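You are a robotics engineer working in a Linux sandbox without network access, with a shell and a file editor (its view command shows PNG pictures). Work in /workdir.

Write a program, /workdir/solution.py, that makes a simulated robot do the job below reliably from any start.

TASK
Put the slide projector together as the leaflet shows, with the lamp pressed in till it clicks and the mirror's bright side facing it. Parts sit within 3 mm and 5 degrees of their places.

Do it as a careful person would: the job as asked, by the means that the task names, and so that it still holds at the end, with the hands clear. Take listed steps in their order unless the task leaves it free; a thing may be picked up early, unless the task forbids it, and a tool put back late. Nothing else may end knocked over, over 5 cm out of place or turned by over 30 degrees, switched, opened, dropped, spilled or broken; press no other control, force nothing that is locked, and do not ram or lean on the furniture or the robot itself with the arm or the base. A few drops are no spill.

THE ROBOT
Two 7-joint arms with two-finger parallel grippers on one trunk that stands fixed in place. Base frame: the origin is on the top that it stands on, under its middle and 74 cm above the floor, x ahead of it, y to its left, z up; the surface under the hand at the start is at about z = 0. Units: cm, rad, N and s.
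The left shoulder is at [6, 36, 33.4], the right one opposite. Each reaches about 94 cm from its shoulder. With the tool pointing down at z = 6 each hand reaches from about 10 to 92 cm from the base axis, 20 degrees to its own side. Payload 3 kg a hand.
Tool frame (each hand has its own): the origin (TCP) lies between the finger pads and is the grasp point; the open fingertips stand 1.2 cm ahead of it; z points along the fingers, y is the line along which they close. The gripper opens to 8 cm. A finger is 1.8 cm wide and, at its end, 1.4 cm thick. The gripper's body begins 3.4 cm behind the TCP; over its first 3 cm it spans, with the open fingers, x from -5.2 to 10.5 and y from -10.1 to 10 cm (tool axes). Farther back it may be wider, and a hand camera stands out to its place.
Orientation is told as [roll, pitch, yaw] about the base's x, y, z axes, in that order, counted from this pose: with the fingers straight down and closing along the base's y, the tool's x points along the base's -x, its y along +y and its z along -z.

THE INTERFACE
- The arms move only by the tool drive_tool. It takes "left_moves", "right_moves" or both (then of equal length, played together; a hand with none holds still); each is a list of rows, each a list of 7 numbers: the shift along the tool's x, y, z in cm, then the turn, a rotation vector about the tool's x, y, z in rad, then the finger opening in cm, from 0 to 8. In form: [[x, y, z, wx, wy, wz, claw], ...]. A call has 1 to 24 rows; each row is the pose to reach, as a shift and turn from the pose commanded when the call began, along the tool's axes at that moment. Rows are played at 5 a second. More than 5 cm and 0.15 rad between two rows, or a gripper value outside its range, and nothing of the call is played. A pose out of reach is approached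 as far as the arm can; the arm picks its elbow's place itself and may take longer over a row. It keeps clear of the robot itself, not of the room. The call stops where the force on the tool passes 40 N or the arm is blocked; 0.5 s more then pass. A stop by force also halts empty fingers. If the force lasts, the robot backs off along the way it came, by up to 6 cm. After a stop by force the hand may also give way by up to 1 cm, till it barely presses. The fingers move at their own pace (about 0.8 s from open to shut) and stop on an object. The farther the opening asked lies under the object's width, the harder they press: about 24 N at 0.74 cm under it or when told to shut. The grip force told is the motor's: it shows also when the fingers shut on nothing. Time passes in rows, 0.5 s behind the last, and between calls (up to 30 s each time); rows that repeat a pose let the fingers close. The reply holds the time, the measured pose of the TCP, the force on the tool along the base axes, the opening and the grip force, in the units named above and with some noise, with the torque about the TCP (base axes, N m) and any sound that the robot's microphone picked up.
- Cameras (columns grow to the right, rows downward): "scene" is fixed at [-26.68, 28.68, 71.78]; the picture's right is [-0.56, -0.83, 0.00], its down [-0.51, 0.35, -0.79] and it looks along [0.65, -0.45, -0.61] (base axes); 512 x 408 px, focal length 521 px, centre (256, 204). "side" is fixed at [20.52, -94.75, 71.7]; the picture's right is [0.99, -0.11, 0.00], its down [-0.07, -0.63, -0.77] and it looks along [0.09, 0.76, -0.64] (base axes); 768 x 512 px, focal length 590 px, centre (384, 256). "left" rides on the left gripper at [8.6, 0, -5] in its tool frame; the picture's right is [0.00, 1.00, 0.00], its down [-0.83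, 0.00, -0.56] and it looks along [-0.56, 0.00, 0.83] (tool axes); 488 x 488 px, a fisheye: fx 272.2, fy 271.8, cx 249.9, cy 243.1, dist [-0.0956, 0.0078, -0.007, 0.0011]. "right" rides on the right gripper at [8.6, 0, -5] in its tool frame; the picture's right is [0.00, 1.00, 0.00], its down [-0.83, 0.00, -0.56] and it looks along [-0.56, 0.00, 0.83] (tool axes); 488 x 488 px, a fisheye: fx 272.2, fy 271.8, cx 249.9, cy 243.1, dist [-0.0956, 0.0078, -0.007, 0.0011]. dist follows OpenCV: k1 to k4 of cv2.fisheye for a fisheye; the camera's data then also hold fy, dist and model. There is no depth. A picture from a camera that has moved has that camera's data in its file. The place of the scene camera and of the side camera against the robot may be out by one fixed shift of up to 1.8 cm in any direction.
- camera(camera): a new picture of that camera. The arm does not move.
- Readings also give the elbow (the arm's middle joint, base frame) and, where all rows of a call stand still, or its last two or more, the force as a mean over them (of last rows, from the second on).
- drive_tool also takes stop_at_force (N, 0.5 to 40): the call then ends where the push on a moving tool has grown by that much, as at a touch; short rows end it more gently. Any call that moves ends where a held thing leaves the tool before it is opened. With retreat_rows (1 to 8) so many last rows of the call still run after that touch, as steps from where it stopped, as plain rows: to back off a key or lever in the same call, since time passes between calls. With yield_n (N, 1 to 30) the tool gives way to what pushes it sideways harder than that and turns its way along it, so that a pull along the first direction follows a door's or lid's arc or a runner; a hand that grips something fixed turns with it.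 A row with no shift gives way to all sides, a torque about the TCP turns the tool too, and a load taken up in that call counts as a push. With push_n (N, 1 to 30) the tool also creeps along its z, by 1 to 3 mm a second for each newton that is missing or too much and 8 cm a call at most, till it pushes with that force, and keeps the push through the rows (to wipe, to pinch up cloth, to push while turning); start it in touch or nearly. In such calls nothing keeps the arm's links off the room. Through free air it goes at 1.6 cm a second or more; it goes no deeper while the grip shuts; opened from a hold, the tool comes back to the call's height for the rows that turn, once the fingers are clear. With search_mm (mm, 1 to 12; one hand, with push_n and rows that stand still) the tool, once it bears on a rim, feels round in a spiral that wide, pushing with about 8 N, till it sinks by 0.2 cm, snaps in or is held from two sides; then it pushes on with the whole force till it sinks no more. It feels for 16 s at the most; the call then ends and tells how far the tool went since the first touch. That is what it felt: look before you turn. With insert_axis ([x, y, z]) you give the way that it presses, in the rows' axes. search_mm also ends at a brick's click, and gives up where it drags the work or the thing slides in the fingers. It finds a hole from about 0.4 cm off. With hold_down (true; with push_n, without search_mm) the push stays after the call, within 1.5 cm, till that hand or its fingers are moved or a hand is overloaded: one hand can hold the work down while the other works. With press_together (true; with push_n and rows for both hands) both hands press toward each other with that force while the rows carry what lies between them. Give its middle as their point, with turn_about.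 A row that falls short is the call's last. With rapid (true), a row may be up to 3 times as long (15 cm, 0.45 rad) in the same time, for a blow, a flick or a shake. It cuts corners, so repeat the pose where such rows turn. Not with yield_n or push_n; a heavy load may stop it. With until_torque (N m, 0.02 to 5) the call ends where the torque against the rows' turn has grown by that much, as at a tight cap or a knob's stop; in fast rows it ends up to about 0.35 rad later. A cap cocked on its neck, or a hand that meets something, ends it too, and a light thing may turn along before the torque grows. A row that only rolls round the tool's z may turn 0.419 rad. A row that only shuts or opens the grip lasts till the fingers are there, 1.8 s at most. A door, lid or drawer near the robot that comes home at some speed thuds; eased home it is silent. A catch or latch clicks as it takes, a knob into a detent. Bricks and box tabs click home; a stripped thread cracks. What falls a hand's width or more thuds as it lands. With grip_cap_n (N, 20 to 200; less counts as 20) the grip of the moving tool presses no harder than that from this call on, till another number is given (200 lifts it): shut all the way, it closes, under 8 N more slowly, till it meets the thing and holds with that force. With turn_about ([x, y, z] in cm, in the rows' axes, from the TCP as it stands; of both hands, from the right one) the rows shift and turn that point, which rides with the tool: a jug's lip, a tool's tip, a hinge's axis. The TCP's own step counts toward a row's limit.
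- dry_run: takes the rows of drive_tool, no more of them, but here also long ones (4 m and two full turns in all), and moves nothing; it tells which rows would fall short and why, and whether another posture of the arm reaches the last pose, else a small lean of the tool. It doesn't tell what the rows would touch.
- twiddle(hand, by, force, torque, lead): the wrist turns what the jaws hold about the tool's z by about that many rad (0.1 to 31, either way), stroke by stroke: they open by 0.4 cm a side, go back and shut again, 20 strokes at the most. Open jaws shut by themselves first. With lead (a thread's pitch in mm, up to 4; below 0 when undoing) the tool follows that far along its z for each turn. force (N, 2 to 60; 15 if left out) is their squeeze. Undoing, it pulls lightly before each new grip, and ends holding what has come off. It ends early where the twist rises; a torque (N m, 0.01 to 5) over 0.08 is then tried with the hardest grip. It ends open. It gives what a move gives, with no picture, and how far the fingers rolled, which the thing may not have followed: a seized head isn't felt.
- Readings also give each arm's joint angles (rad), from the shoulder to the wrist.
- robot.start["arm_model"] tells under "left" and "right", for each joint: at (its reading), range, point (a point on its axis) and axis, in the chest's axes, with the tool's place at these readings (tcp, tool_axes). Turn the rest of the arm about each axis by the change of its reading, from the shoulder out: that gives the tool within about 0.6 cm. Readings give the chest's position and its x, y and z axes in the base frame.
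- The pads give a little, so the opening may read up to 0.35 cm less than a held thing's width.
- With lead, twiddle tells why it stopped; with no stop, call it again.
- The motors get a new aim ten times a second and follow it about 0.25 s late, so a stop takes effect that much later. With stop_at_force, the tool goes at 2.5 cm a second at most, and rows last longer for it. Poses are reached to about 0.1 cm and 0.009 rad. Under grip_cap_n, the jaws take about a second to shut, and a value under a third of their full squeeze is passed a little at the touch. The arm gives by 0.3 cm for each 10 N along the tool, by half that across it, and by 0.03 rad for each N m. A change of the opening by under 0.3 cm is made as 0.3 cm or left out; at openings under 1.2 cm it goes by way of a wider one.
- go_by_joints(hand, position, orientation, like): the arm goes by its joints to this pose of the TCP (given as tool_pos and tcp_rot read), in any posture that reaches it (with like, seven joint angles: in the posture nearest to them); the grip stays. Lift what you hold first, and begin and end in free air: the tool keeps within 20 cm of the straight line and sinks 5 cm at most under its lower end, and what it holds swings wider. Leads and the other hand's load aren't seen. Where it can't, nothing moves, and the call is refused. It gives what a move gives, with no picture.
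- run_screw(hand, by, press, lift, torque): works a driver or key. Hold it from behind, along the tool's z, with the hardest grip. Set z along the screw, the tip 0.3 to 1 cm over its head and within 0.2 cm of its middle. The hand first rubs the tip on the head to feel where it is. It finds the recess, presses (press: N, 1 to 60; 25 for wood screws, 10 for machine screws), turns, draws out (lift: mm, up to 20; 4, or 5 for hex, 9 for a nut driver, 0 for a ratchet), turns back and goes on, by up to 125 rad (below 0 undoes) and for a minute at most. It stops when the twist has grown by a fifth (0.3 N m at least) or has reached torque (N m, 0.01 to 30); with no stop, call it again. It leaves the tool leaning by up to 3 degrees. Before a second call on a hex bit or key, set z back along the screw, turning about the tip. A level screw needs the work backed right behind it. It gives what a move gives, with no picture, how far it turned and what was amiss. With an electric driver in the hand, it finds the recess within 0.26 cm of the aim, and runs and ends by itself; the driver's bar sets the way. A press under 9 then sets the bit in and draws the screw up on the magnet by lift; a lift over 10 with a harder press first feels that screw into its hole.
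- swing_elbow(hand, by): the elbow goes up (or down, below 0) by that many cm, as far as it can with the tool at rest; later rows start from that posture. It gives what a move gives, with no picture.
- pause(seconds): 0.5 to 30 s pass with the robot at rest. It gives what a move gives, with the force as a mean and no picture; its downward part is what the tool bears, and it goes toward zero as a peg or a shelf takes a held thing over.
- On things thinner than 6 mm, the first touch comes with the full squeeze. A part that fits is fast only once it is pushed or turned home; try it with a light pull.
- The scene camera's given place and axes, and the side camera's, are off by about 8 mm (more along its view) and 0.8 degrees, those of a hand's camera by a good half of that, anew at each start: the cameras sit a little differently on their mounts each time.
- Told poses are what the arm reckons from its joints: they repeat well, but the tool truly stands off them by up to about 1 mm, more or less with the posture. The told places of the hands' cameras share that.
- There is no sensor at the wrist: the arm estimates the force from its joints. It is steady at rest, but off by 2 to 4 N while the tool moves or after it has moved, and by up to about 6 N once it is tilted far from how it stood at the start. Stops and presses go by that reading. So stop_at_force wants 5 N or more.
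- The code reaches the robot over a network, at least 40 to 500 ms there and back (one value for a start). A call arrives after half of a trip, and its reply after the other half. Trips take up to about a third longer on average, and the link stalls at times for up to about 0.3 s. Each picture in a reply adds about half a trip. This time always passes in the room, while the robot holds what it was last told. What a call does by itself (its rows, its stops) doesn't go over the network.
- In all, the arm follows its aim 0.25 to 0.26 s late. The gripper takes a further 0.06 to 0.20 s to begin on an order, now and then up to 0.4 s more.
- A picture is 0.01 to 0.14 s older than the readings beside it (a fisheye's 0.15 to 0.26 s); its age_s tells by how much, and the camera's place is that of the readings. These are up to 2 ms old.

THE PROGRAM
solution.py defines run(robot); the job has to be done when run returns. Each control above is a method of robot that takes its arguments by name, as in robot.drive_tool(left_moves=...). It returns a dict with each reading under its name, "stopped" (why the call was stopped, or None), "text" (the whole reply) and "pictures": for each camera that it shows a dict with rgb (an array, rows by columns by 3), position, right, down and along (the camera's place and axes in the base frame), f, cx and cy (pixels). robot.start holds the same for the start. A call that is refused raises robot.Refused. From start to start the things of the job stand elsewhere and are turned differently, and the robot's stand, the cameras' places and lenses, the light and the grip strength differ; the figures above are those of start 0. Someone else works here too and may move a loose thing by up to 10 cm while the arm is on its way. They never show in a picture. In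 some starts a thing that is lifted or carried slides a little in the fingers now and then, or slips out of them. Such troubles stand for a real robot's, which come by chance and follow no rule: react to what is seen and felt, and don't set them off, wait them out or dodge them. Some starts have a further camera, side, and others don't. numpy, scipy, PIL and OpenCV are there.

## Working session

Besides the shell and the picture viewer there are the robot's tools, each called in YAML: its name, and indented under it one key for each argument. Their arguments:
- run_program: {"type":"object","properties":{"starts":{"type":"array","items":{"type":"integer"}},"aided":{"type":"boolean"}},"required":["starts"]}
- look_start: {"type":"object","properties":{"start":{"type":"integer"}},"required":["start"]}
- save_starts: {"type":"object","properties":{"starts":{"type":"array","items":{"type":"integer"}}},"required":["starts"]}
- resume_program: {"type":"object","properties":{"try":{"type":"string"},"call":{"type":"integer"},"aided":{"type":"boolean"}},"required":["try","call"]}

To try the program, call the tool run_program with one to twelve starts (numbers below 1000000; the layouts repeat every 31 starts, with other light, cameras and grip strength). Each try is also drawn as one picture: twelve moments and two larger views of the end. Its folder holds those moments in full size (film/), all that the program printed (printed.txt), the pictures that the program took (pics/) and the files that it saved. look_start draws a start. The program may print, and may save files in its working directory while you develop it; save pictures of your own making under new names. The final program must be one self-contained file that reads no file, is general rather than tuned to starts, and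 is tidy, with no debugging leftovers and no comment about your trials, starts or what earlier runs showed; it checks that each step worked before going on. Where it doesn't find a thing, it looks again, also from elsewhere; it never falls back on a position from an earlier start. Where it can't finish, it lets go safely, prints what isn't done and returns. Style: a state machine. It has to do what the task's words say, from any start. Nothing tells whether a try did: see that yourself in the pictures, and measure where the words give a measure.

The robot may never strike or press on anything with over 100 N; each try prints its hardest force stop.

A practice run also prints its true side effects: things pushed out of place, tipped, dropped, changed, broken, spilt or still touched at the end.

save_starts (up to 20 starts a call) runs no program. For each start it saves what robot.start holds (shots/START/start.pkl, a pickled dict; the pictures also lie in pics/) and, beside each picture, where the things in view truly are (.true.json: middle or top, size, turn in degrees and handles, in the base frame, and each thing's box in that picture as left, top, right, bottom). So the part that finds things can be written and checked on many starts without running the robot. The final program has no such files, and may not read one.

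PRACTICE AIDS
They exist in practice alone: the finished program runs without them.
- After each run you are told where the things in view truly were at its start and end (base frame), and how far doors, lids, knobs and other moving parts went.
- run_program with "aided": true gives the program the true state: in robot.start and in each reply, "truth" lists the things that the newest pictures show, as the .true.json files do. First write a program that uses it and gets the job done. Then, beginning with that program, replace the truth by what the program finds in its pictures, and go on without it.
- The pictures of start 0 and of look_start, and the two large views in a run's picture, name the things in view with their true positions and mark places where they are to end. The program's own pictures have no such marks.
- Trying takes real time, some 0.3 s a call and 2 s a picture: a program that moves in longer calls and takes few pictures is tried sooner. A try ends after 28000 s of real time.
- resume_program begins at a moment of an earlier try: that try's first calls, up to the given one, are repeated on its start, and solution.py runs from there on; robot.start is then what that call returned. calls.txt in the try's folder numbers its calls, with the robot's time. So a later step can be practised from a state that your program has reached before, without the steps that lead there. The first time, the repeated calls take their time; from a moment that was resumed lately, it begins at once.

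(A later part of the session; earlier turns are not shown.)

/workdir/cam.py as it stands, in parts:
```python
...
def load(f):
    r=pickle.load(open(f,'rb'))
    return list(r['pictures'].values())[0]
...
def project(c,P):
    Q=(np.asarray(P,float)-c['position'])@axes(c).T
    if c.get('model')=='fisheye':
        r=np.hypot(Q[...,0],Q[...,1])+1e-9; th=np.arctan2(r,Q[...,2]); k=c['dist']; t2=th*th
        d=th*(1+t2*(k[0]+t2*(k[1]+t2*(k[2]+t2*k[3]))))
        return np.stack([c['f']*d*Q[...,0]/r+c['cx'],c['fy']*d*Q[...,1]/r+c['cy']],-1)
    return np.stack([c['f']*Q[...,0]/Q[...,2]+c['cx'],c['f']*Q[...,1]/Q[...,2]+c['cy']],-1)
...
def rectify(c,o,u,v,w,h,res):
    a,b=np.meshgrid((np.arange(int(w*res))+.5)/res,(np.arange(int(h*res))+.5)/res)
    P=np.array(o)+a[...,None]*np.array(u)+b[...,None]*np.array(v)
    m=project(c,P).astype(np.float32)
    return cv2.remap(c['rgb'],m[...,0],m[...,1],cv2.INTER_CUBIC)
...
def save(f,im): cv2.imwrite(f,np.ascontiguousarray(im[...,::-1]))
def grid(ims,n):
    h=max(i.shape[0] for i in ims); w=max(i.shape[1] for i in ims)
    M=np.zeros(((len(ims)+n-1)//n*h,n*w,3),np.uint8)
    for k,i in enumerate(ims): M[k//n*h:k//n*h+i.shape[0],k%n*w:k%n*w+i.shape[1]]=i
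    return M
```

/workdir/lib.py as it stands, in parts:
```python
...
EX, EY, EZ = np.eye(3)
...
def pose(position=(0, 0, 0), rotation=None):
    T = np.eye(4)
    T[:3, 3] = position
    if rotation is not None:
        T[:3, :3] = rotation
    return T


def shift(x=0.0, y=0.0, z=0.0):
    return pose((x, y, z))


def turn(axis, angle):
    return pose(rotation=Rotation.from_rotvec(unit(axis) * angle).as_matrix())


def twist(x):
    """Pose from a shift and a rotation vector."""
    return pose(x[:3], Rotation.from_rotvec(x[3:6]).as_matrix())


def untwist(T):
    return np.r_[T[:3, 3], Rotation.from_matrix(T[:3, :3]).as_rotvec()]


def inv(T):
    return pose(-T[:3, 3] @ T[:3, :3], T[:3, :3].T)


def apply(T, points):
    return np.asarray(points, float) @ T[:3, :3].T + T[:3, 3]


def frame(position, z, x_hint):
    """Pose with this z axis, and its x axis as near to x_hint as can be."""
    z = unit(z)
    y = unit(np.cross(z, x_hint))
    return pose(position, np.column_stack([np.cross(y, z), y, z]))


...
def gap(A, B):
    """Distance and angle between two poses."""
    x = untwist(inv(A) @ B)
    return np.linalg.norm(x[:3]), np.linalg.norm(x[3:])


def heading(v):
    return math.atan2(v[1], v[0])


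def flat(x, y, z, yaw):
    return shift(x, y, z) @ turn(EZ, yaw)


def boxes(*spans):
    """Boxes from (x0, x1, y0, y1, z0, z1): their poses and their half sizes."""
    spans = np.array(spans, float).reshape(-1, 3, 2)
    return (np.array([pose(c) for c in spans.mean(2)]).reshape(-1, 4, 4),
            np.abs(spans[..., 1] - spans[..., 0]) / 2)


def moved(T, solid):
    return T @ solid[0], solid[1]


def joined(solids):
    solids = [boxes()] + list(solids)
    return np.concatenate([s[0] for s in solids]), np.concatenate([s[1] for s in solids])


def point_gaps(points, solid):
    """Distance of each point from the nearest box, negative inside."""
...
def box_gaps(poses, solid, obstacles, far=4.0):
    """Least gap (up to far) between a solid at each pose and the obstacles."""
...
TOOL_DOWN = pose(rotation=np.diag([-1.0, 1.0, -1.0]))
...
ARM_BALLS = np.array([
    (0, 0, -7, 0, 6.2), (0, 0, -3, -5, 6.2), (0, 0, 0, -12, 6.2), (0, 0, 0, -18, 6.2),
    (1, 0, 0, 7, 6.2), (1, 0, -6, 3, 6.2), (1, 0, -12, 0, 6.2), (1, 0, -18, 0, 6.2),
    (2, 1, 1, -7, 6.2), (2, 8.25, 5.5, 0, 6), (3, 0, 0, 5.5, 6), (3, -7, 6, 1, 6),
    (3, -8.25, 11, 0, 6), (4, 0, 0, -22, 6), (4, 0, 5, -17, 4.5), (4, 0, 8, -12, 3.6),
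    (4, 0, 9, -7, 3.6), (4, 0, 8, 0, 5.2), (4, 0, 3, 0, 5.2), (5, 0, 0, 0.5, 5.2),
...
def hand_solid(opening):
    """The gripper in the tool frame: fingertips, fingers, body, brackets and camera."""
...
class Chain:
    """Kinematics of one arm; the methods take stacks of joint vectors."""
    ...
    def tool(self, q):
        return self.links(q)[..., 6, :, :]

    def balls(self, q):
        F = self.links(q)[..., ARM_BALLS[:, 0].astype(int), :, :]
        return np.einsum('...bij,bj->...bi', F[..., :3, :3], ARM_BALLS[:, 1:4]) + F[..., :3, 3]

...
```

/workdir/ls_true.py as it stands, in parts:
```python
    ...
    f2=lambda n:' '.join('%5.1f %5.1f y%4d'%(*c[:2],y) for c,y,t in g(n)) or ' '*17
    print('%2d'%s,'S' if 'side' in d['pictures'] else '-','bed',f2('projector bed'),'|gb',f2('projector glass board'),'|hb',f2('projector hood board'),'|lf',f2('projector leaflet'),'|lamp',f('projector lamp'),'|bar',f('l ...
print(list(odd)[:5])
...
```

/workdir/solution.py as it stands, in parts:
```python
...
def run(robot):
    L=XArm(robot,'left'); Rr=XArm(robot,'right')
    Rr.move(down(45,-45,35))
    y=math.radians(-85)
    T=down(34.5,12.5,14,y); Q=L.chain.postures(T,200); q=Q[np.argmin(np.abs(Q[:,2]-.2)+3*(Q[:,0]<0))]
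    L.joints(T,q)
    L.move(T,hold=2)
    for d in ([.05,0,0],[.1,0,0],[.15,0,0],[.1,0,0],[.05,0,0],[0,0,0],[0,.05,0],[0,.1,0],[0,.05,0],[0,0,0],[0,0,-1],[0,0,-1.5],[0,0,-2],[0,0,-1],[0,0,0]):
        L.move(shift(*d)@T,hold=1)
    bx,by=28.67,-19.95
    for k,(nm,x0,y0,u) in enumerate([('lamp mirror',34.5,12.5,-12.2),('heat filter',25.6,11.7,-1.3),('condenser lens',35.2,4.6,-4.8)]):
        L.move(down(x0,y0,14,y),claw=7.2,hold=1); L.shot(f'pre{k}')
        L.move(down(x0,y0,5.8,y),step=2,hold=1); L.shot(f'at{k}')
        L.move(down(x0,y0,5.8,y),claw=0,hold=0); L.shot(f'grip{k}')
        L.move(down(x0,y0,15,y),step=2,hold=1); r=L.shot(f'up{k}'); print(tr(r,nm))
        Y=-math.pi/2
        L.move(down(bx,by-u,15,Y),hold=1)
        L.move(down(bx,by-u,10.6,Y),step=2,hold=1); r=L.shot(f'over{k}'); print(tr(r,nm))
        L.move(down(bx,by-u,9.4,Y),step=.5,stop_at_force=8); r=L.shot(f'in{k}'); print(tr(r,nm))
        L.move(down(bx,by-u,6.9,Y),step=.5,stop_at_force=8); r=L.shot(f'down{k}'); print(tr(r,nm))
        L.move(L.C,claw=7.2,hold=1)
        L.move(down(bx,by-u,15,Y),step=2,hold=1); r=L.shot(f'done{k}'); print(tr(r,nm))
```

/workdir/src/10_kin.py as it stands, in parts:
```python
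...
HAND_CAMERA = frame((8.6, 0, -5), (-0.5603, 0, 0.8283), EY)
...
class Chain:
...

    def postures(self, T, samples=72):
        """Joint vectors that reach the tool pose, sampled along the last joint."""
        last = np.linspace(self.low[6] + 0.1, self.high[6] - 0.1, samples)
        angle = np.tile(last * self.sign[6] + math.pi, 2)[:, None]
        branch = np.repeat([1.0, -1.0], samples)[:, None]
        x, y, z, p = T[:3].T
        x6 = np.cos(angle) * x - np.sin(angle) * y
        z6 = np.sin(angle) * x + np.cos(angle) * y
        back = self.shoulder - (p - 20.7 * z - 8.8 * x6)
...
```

View /workdir/view/a.png

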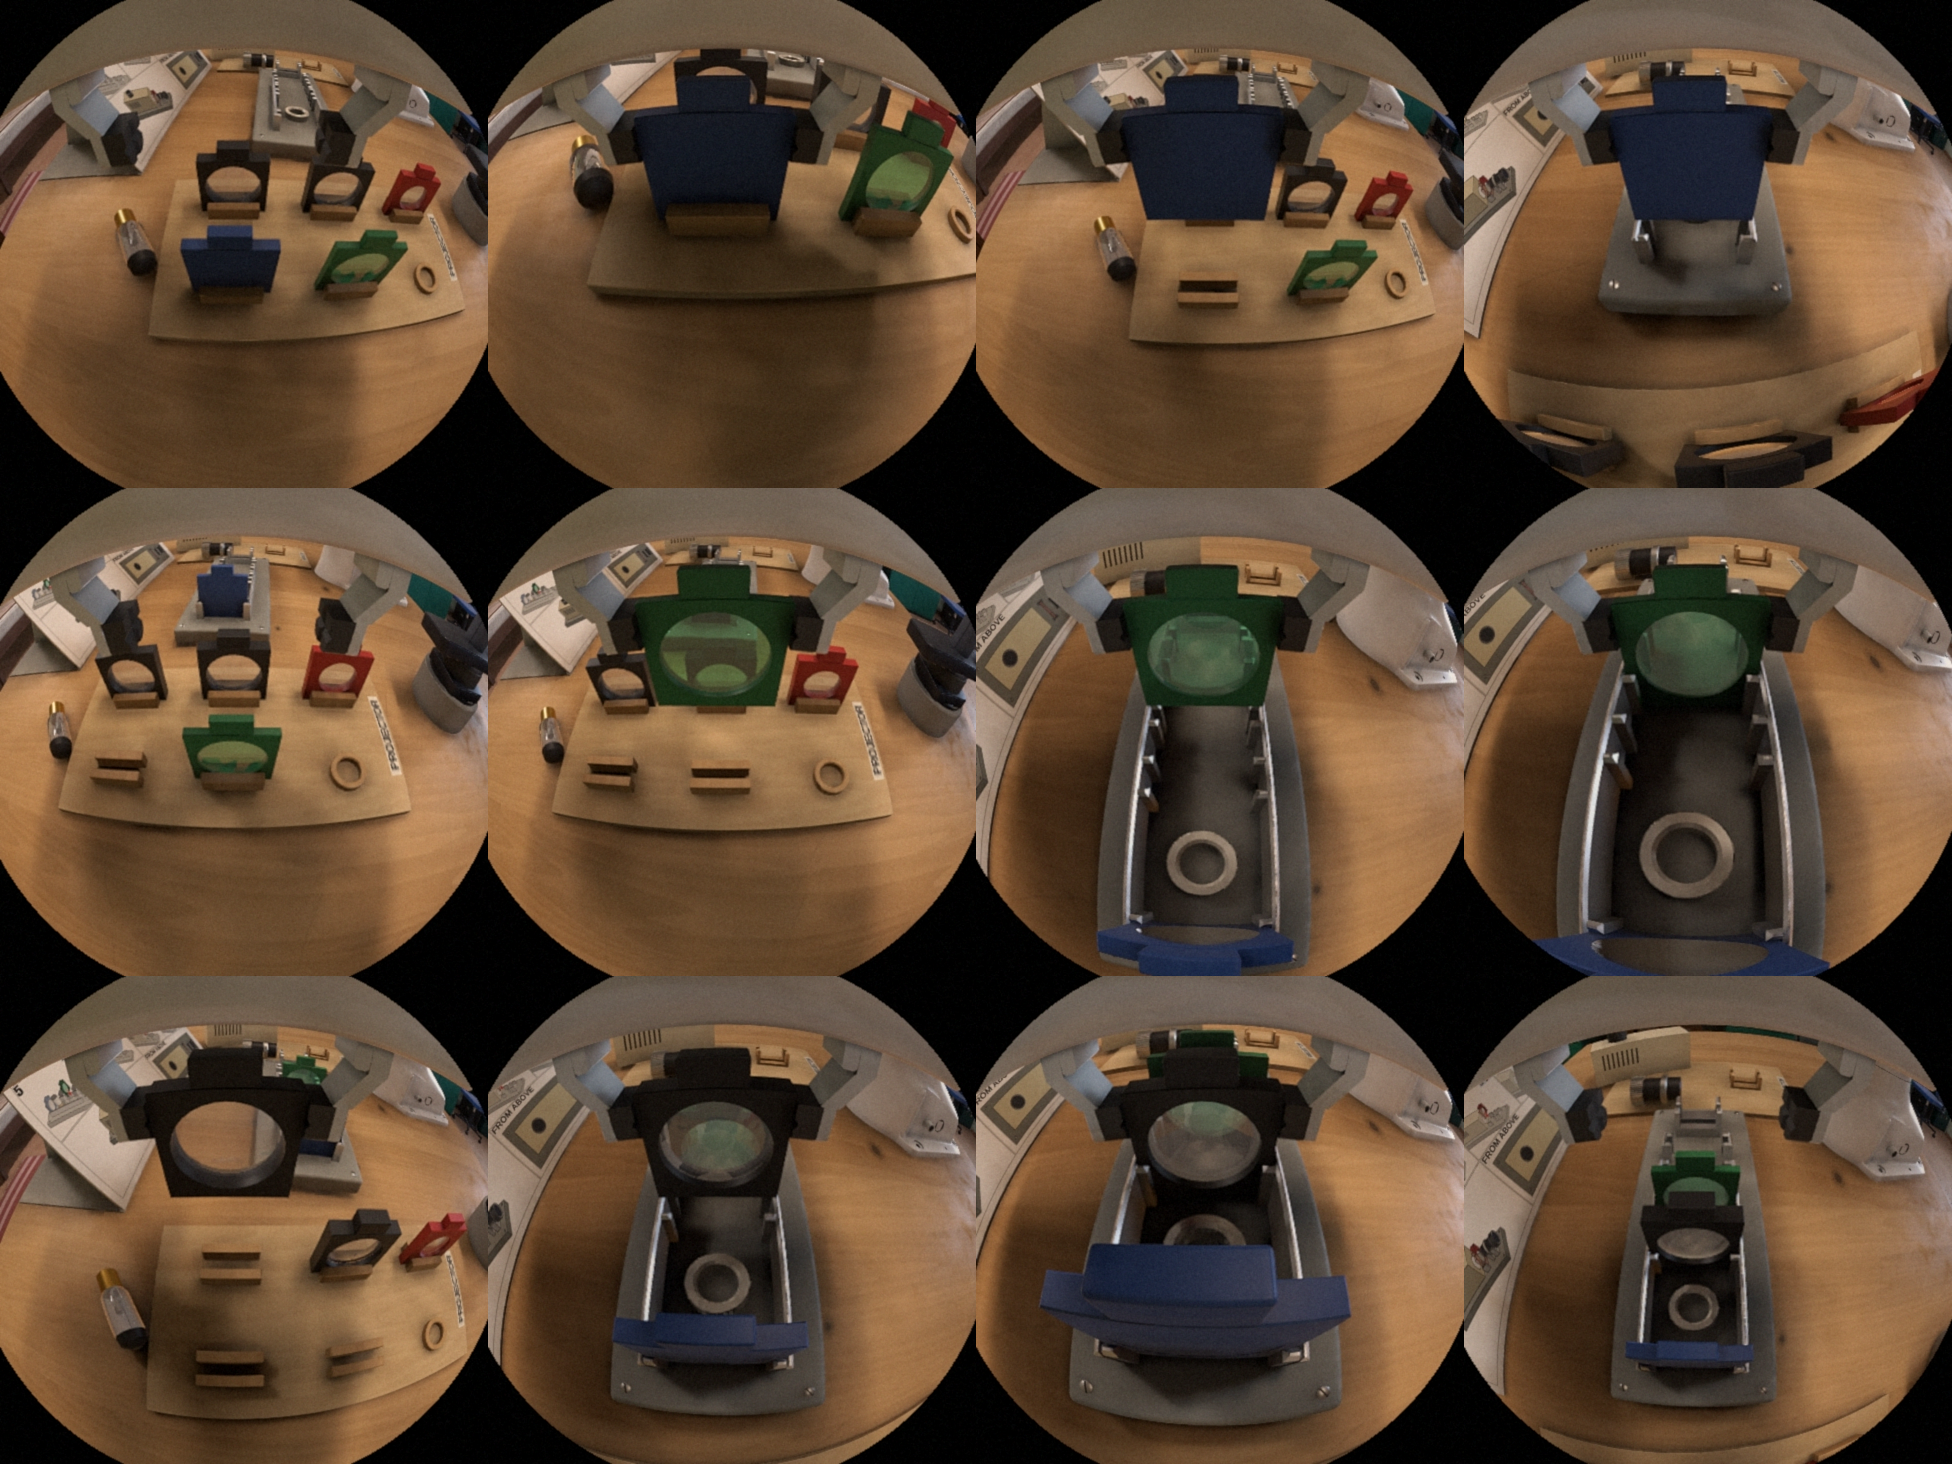

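```bash
cd /workdir; cat > t7.py <<'E'
from lib import *
import cam,pickle
np.set_printoptions(precision=3,suppress=True,linewidth=160)
st=pickle.load(open('shots/0/start.pkl','rb'))
C=Chain('left',st)
a=np.array([-0.478,-0.469,1.426,2.44,0.621,0.88,2.073]); b=np.array([-1.161,0.443,1.667,2.616,-0.353,1.162,0.904])
G=flat(40,30,20,-1)@TOOL_DOWN
for s in np.arange(1,2.6,.15): print(round(s,2),np.array(gap(C.tool(a+s*(b-a)),G)))
B=C.balls(b); print('max y',(B[:,1]+ARM_BALLS[:,4]).max(),(B[:,1]+ARM_BALLS[:,4]).round(1))
ims=[]
def drawbox(im,c,S,col):
    for F,h in zip(*S):
        for i in range(3):
            for s1 in(-1,1):
                for s2 in(-1,1):
                    v=np.zeros((8,3)); v[:,i]=np.linspace(-1,1,8); v[:,(i+1)%3]=s1; v[:,(i+2)%3]=s2
                    cv2.polylines(im,[cam.project(c,apply(F,v*h)).astype(np.int32)],False,col,1)
fixed=joined([boxes((-9.5,13.5,s*36-9.6,s*36+9.6,0,3),(-8,13.3,s*36-7.3,s*36+7.3,3,14)) for s in(-1,1)]+[boxes((-9,10,-5,5,0,13),(-3,4,-3,3,13,100))])
for s,cn in((0,'scene'),(0,'side'),(4,'scene'),(11,'scene'),(6,'scene'),(5,'scene')):
    r=pickle.load(open(f'shots/{s}/start.pkl','rb')); c=r['pictures'][cn]; im=c['rgb'].copy()
    for side in('left','right'):
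        C=Chain(side,r); q=np.array(r[side+'_joint angles'])
        for p,rad in zip(C.balls(q),ARM_BALLS[:,4]):
            d=(p-c['position'])@c['along']
            if d>10: cv2.circle(im,tuple(cam.project(c,p).astype(int)),int(rad*c['f']/d),(0,255,255),1)
        drawbox(im,c,moved(C.tool(q),hand_solid(8)),(255,0,255))
    drawbox(im,c,fixed,(0,255,0))
    ims.append(cv2.resize(im,None,fx=660/im.shape[1],fy=660/im.shape[1]))
cam.save('view/a.png',cam.grid(ims,3))
E
python3 t7.py
```

```text
1.0 [14.998  1.147]
1.15 [13.174  0.924]
1.3 [11.147  0.704]
1.45 [8.796 0.49 ]
1.6 [6.014 0.287]
1.75 [2.762 0.128]
1.9 [1.637 0.18 ]
2.05 [6.022 0.345]
2.2 [11.242  0.514]
2.35 [17.091  0.673]
2.5 [23.469  0.82 ]
max y 54.82148819882104 [39.4 41.  42.2 42.2 45.  45.8 46.9 49.3 52.2 54.8 46.2 44.7 42.4 39.2 38.2 36.3 34.1 31.  27.7 25.4 18.4 19.5 20.3]
```

View /workdir/view/a.png

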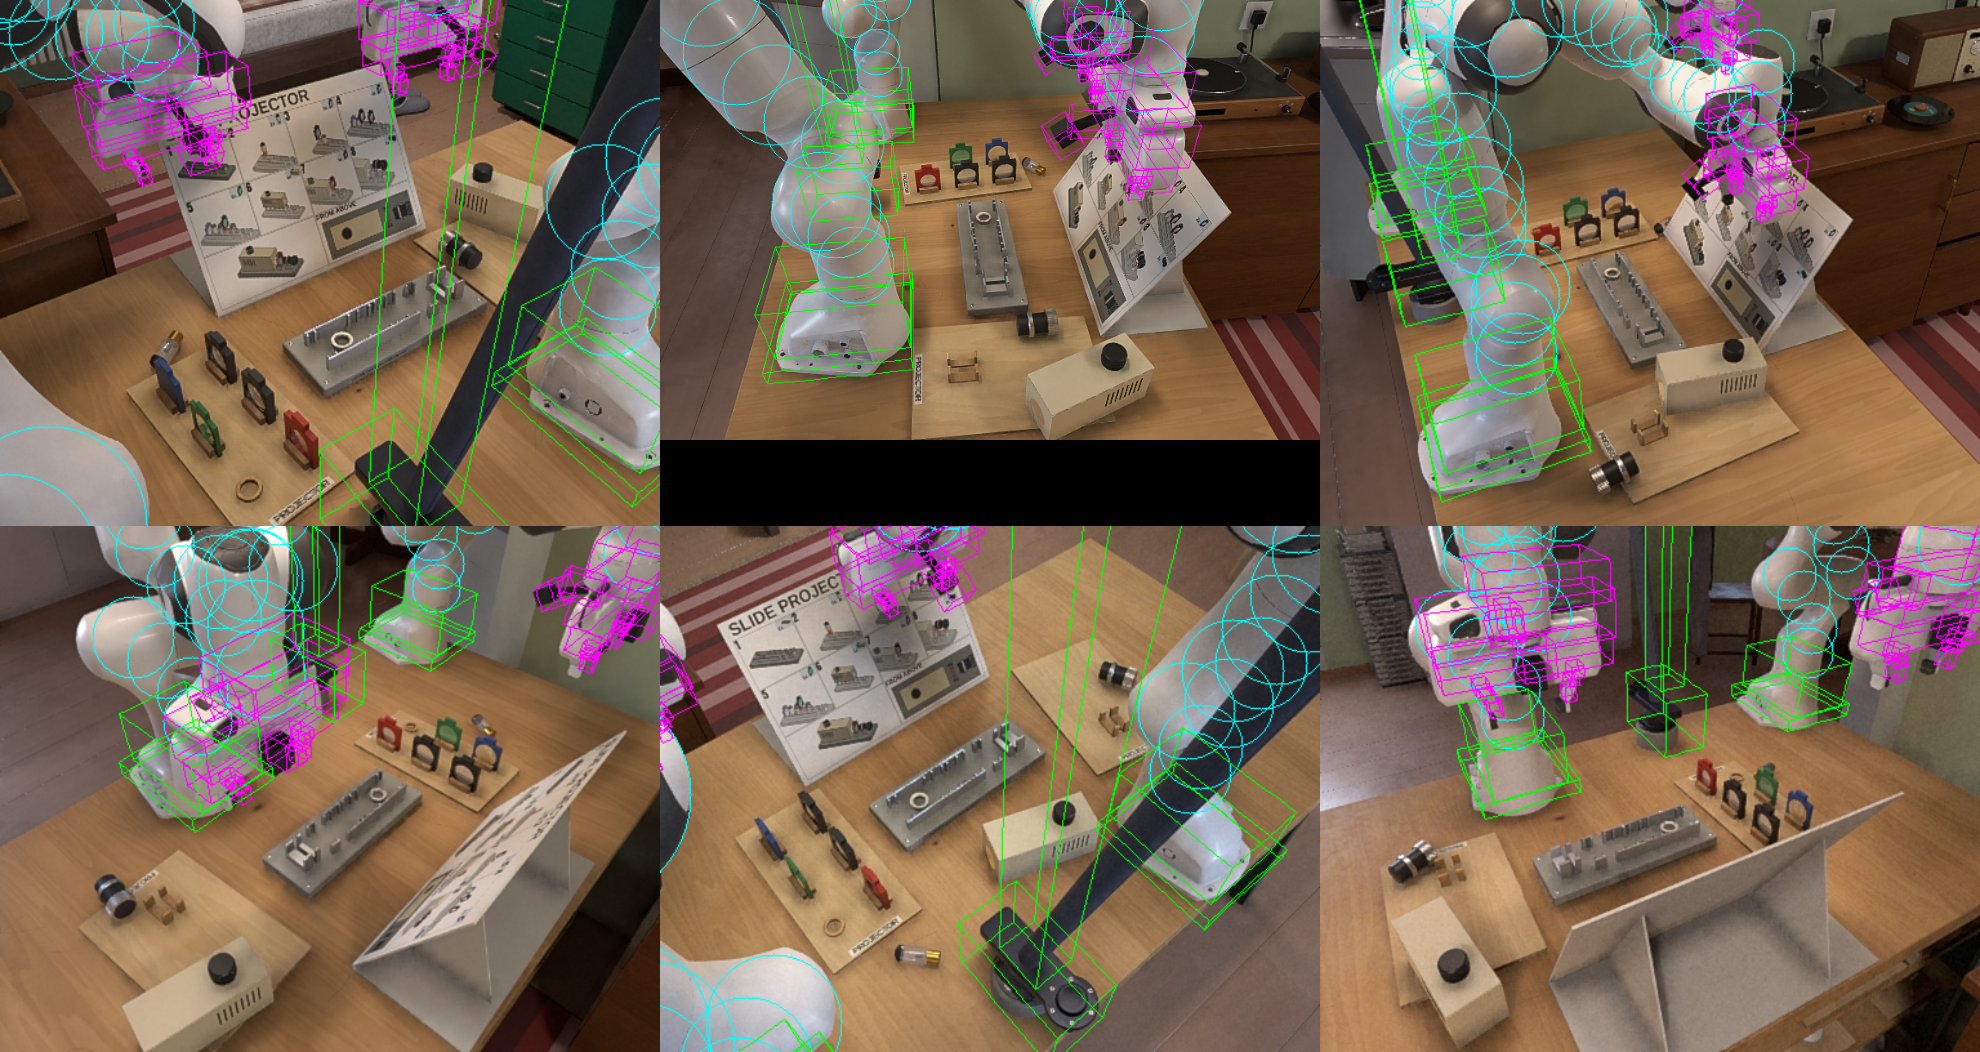

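```bash
cd /workdir; cat > t8.py <<'E'
from cam import *
ims=[]
for s,cn in((4,'scene'),(36,'scene'),(6,'scene')):
    r=pickle.load(open(f'shots/{s}/start.pkl','rb')); c=r['pictures'][cn]
    im=rectify(c,[-40,0,80],[1,0,0],[0,0,-1],70,85,7).copy()
    for x in range(-40,30,5):
        for z in range(0,80,5): cv2.circle(im,((x+40)*7,(80-z)*7),1 if x and z else 2,(255,255,0) if x and z else (255,0,0),-1)
    ims.append(im)
save('view/a.png',grid(ims,3))
E
python3 t8.py
```

```text
(no output)
```

View /workdir/view/a.png

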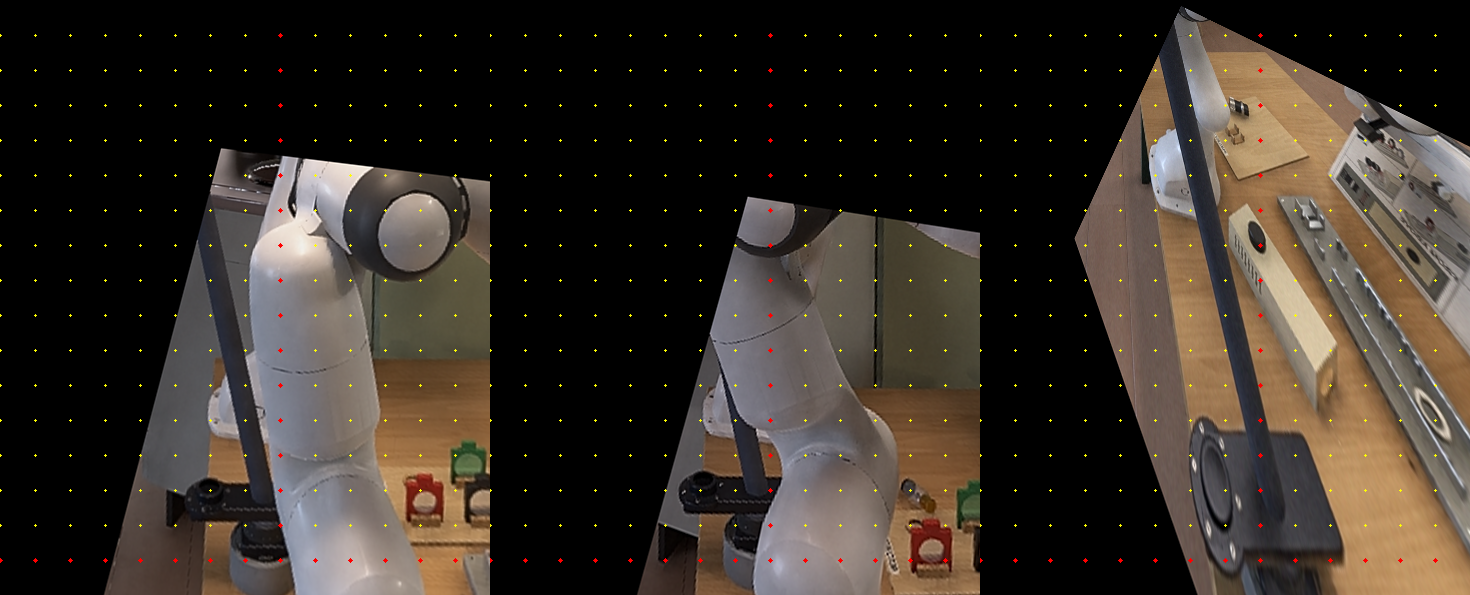

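```bash
cd /workdir; cat > src/30_arm.py <<'E'
# --------------------------------------------------------------------------
# Moving an arm
# --------------------------------------------------------------------------

class Trouble(Exception):
    """A step went wrong; the job looks again and goes on."""


class Stuck(Exception):
    """The job can't be finished."""


def robot_stand():
    """The arms' feet and the mast between them."""
    solids = [boxes((-13, 9.5, -5.5, 5.5, 0, 12)),
              moved(shift(1, 0, 8) @ turn(EY, -0.205), boxes((-3, 3, -2.5, 2.5, 0, 100)))]
    for y in (-36, 36):
        solids.append(boxes((-10, 6, y - 9.6, y + 9.6, 0, 4), (-8, 6, y - 7.5, y + 7.5, 4, 14)))
        solids += [moved(flat(6, y, 0, k * math.pi / 4), boxes((-7.3, 7.3, -3.1, 3.1, 0, 14))) for k in range(4)]
    return joined(solids)


STAND = robot_stand()
TABLE = boxes((-50, 120, -130, 80, -10, 0))
# The room around the table is not surveyed, so the arms stay within these bounds.
FENCE = joined([boxes((-90, 130, 47.5, 70, 0, 150), (-90, -34, -130, 70, 0, 150),
                      (-90, 130, -130, -100, 0, 150), (88, 130, -130, 70, 0, 150))])
PARKED = {'left': np.array([0.35, -0.75, 0.0, 2.25, 0.0, 1.6, -0.5]),
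          'right': np.array([-0.5, -0.75, 0.0, 2.25, 0.0, 1.6, -0.5])}


class Arm:
    """One arm: its readings, its camera, and moves that keep clear of what is known."""

    def __init__(self, robot, side):
        self.robot, self.side = robot, side
        self.chain = Chain(side, robot.start)
        self.other = None
        self.opening = 8.0
        self.held, self.grip = None, None
        self.mount = np.eye(4)
        self.read(robot.start)
        self.aim = self.tool

    def read(self, reply):
        get = lambda name: np.array(reply[f'{self.side}_{name}'], float)
        self.tool = pose(get('tool_pos'), Rotation.from_euler('xyz', get('tcp_rot')).as_matrix()) @ TOOL_DOWN
        self.joints, self.force = get('joint angles'), get('wrist_force')
        self.width = float(get('grip_width'))
        self.reply = reply

    # Planning

    def solid(self, opening=None):
        """The hand and its load, in the tool frame."""
        load = [moved(self.grip, self.held.kind.solid)] if self.held else []
        return joined([hand_solid(self.width if opening is None else opening)] + load)

    def room(self, q, obstacles, solid=None):
        """Clearance of each posture; with a solid, that of the hand counts too."""
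        q = np.atleast_2d(q)
        balls, radii = self.chain.balls(q), ARM_BALLS[:, 4]
        around = joined([obstacles, STAND, TABLE, FENCE, moved(self.other.tool, self.other.solid())])
        gaps = (point_gaps(balls[:, 5:], around) - radii[5:]).min(1)
        others = self.other.chain.balls(self.other.joints)
        apart = np.linalg.norm(balls[:, 4:, None] - others, axis=-1) - radii[4:, None] - radii
        gaps = np.minimum(gaps, apart.min((1, 2)) - 2)
        apart = np.linalg.norm(balls[:, 15:, None] - balls[:, None, :7], axis=-1) - radii[15:, None] - radii[:7]
        gaps = np.minimum(gaps, apart.min((1, 2)))
        tools = self.chain.tool(q)
        near = np.concatenate([balls[:, :8], np.broadcast_to(others, balls.shape)], 1)
        near = np.einsum('nbi,nij->nbj', near - tools[:, None, :3, 3], tools[:, :3, :3])
        hand = hand_solid(8) if solid is None else solid
        gaps = np.minimum(gaps, (point_gaps(near, hand) - np.r_[radii[:8], radii + 2]).min(1))
        return gaps if solid is None else np.minimum(gaps, box_gaps(tools, solid, around))

    def strain(self, q, near=None):
        """How awkward postures are: near a limit, twisted, stretched, or far from another."""
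        slack = np.minimum(q - self.chain.low, self.chain.high - q)
        cost = (np.maximum(0.4 - slack, 0) ** 2).sum(-1) * 12 + 0.35 * q[..., 2] ** 2 + 0.1 * q[..., 4] ** 2
        cost += 0.3 * np.maximum(np.abs(q[..., 0]) - 1.3, 0) ** 2 + 4 * np.maximum(1.1 - q[..., 3], 0) ** 2
        return cost if near is None else cost + 0.08 * ((q - near) ** 2).sum(-1)

    def posture_for(self, T, obstacles, near=None, solid=None):
        """The easiest clear posture at a tool pose and its cost, or None."""
        q = self.chain.postures(T)
        q = q[(self.chain.slack(q) > 0.06) & (q[:, 3] > 0.75)]
        if not len(q):
            return None
        cost = self.strain(q, near)
        order = np.argsort(cost)
        order = order[np.unique((np.linspace(0, 1, 20) ** 2 * (len(order) - 1)).astype(int))]
        gaps = self.room(q[order], obstacles, solid)
        cost = np.where(gaps > 1.0, cost[order] + 0.4 * np.maximum(3.5 - gaps, 0), np.inf)
        best = np.argmin(cost)
        return (q[order[best]], cost[best]) if np.isfinite(cost[best]) else None

    def route(self, goal, obstacles):
        """Way points in joint space to a posture (two random trees, then short cuts)."""
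        solid = self.solid()
        margin = min(2.0, self.room([self.joints, goal], obstacles, solid).min() - 0.25)

        def free(a, b):
            steps = np.linspace(0, 1, 2 + int(np.abs(b - a).max() / 0.035))[:, None]
            return all(self.room(a + part * (b - a), obstacles, solid).min() > margin
                       for part in (steps[len(steps) // 2::8], steps))

        if free(self.joints, goal):
            return [goal]
        random = np.random.default_rng(0)
        trees = [[(self.joints, None)], [(goal, None)]]
        for k in range(500):
            side = k % 2
            middle = (self.joints, goal)[side] + random.uniform(0, 0.6) * (goal - self.joints) * (1 - 2 * side)
            spread = 0.08 + k / 350
            sample = middle + spread * (random.normal(size=7) + [0, -1.5, 0, -0.5, 0, 1, 0])
            sample = np.clip(sample, self.chain.low + 0.1, self.chain.high - 0.1)
            nodes = [min(tree, key=lambda node: np.linalg.norm(node[0] - sample)) for tree in trees]
            if not free(nodes[side][0], sample):
                continue
            trees[side].append((sample, nodes[side]))
            if free(sample, nodes[1 - side][0]):
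                path = [sample]
                for end, node in zip((0, 1), nodes):
                    while node:
                        path.insert(end * len(path), node[0])
                        node = node[1]
                short, at = [], 0
                while at < len(path) - 1:
                    at = next(n for n in range(len(path) - 1, at, -1) if n == at + 1 or free(path[at], path[n]))
                    short.append(path[at])
                return short
        raise Trouble(f'the {self.side} arm finds no clear way')

    # Acting

    def travel(self, goal, obstacles):
        """Go by the joints to a posture."""
        for point in self.route(goal, obstacles):
            begin = self.joints
            count = math.ceil((np.abs(point - begin) / [0.9, 0.9, 0.9, 0.9, 1.2, 1.2, 2.4]).max())
            for k in range(1, count + 1):
                self.go_by_joints(begin + (point - begin) * k / count)

    def go_by_joints(self, q):
        T = self.chain.tool(q)
        angles = Rotation.from_matrix((T @ TOOL_DOWN)[:3, :3]).as_euler('xyz')
        try:
            self.read(self.robot.go_by_joints(hand=self.side, position=T[:3, 3].tolist(),
                                              orientation=angles.tolist(), like=q.tolist()))
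        except self.robot.Refused as refusal:
            raise Trouble(f'the {self.side} arm refuses a move: {refusal}') from None
        self.aim = T
        if self.reply['stopped'] or gap(T, self.tool)[0] > 1:
            self.aim = self.tool
            raise Trouble(f'the {self.side} arm was stopped: {self.reply["stopped"]}')

    def drive(self, goal, opening=None, step=3.0, rest=0, **options):
        """Move the tool straight to a pose; tell whether it got there."""
        if opening is not None:
            self.opening = float(opening)
        while True:
            x = untwist(inv(self.aim) @ goal)
            count = max(1, math.ceil(max(np.linalg.norm(x[:3]) / step, np.linalg.norm(x[3:]) / 0.12)))
            rows = [(x * min(k, count) / count).tolist() + [self.opening] for k in range(1, count + rest + 1)][:24]
            self.read(self.robot.drive_tool(**{f'{self.side}_moves': rows}, **options))
            self.aim = self.aim @ twist(np.array(rows[-1][:6]))
            if self.reply['stopped'] or gap(self.aim, self.tool)[0] > 1:
                self.aim = self.tool
                return False
            if count <= 24:
                return True

    def look(self):
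        """A picture from the hand's camera, taken at rest."""
        self.drive(self.aim)
        picture = self.robot.camera(camera=self.side)['pictures'][self.side]
        return View(self, picture)


E
sed -i 's/def postures(self, T, samples=72)/def postures(self, T, samples=200)/' src/10_kin.py
cat > exp4.py <<'E'
import pickle
np.set_printoptions(precision=3,suppress=True,linewidth=200)
def View(arm,pic):
    global N
    pickle.dump(dict(pic=pic,side=arm.side,tool=arm.tool,q=arm.joints,oq=arm.other.joints,width=arm.width,truth=list(TRUTH.values())),open(f'v{N:02d}_{TAG}.pkl','wb')); N+=1
N=0; TAG=''; TRUTH={}
class Spy:
    def __init__(s,r): s.r=r; s.start=r.start; s.Refused=r.Refused; s.note(r.start)
    def note(s,rep):
        for t in rep.get('truth',[]):
            if 'size' in t:
                k=t['name']
                if k=='condenser lens' and k in TRUTH and np.linalg.norm(np.subtract(TRUTH[k]['centre'],t['centre']))>4: k+='2'
                if k in TRUTH and np.linalg.norm(np.subtract(TRUTH[k]['centre'],t['centre']))>.5: print('MOVED',k,TRUTH[k],t)
                TRUTH[k]=t
    def __getattr__(s,n):
        def f(**kw):
            rep=getattr(s.r,n)(**kw); s.note(rep); return rep
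        return f
def viewpose(target,dist,yaw,pitch,roll=0):
    R=turn(EZ,yaw)@turn(EY,pitch)@turn(EX,roll)@TOOL_DOWN
    return pose(target)@R@inv(HAND_CAMERA@shift(0,0,dist))
def run(robot):
    global TAG
    robot=Spy(robot)
    L,R=Arm(robot,'left'),Arm(robot,'right'); L.other,R.other=R,L
    for a in (L,R): a.drive(shift(0,0,max(0,37-a.tool[2,3]))@a.aim,step=4.5)
    obs=boxes((-20,80,-100,50,0,12),(36,80,-60,20,0,28))
    def view(a,target,dist,opts):
        best=None
        for k,(yaw,pitch) in enumerate(opts):
            p=a.posture_for(viewpose(target,dist,yaw,pitch),obs,a.joints,a.solid())
            if p and (best is None or p[1]+.4*k<best[1]): best=(p[0],p[1]+.4*k,yaw,pitch)
        if best is None: print('no view',a.side,target,opts); return
        try: a.travel(best[0],obs)
        except Trouble as e: print('TROUBLE',e); return
        print(a.side,TAG,best[1:],a.joints,a.joints-best[0],a.reply['t']); a.look()
    R.travel(PARKED['right'],obs)
    TAG='survey'
    for tg,yaw in (((34,20,0),-.3),((34,-4,0),-.3)): view(L,tg,44,[(yaw,.4),(yaw,.3)])
    L.travel(PARKED['left'],obs)
    for tg,yaw in (((34,-56,0),0),((34,-28,0),0)): view(R,tg,44,[(yaw,.4),(yaw,.3)])
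    bed=np.array(TRUTH['projector bed']['centre']); lf=TRUTH['projector leaflet']
    obs=joined([boxes((-20,80,-100,50,0,11.5)),moved(flat(*lf['centre'][:2],0,math.radians(lf['yaw']+90))@shift(-9.65,0,0)@turn(EY,.47),boxes((-.5,15,-21.5,21.5,0,30.2)))])
    def calib(a,yaws):
        for yaw in yaws: view(a,bed,22,[(yaw,.15),(yaw,0),(yaw,-.2),(yaw+.3,.1),(yaw-.3,.1),(yaw,-.4)])
    def close(a,name):
        if name not in TRUTH: print('not seen',name); return
        c=np.array(TRUTH[name]['centre']); az=heading(c-a.chain.shoulder)
        for yaw in (az-.7,az+.7): view(a,c,22,[(yaw,.1),(yaw,-.2),(yaw+.4,.1),(yaw-.4,.1),(yaw,.4),(yaw+3.14,-.3),(yaw+3.14,0),(yaw+1.5,0),(yaw-1.5,0)])
    TAG='bed'; calib(R,(0,1.57,-1.2))
    TAG='hood'; close(R,'lamp hood')
    TAG='barrel'; close(R,'lens barrel')
    R.travel(PARKED['right'],obs)
    TAG='bed'; calib(L,(-1.57,0,-3.0))
    TAG='lamp'; close(L,'projector lamp')
    TAG='plates'; view(L,bed+[0,27,1],24,[(-1.57,0),(-1.57,.3)]); view(L,bed+[0,27,1],24,[(-.6,0.1),(-.6,.3)])
E
cat src/00_head.py src/10_kin.py src/30_arm.py > lib.py; cat lib.py exp4.py > solution.py
python3 -c "
from lib import *
import pickle
st=pickle.load(open('shots/0/start.pkl','rb'))
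for s in PARKED: print(Chain(s,st).tool(PARKED[s]).round(2), (Chain(s,st).balls(PARKED[s])[:,1]+ARM_BALLS[:,4]).max())
"
```

```text
[[-6.600e-01  7.500e-01  4.000e-02  3.595e+01]
 [ 7.500e-01  6.600e-01 -1.000e-02  2.507e+01]
 [-4.000e-02  2.000e-02 -1.000e+00  5.277e+01]
 [ 0.000e+00  0.000e+00  0.000e+00  1.000e+00]] 52.48261520915181
[[-1.000e+00  0.000e+00  4.000e-02  3.398e+01]
 [-0.000e+00  1.000e+00 -2.000e-02 -5.128e+01]
 [-4.000e-02 -2.000e-02 -1.000e+00  5.277e+01]
 [ 0.000e+00  0.000e+00  0.000e+00  1.000e+00]] -17.740593195336892
```

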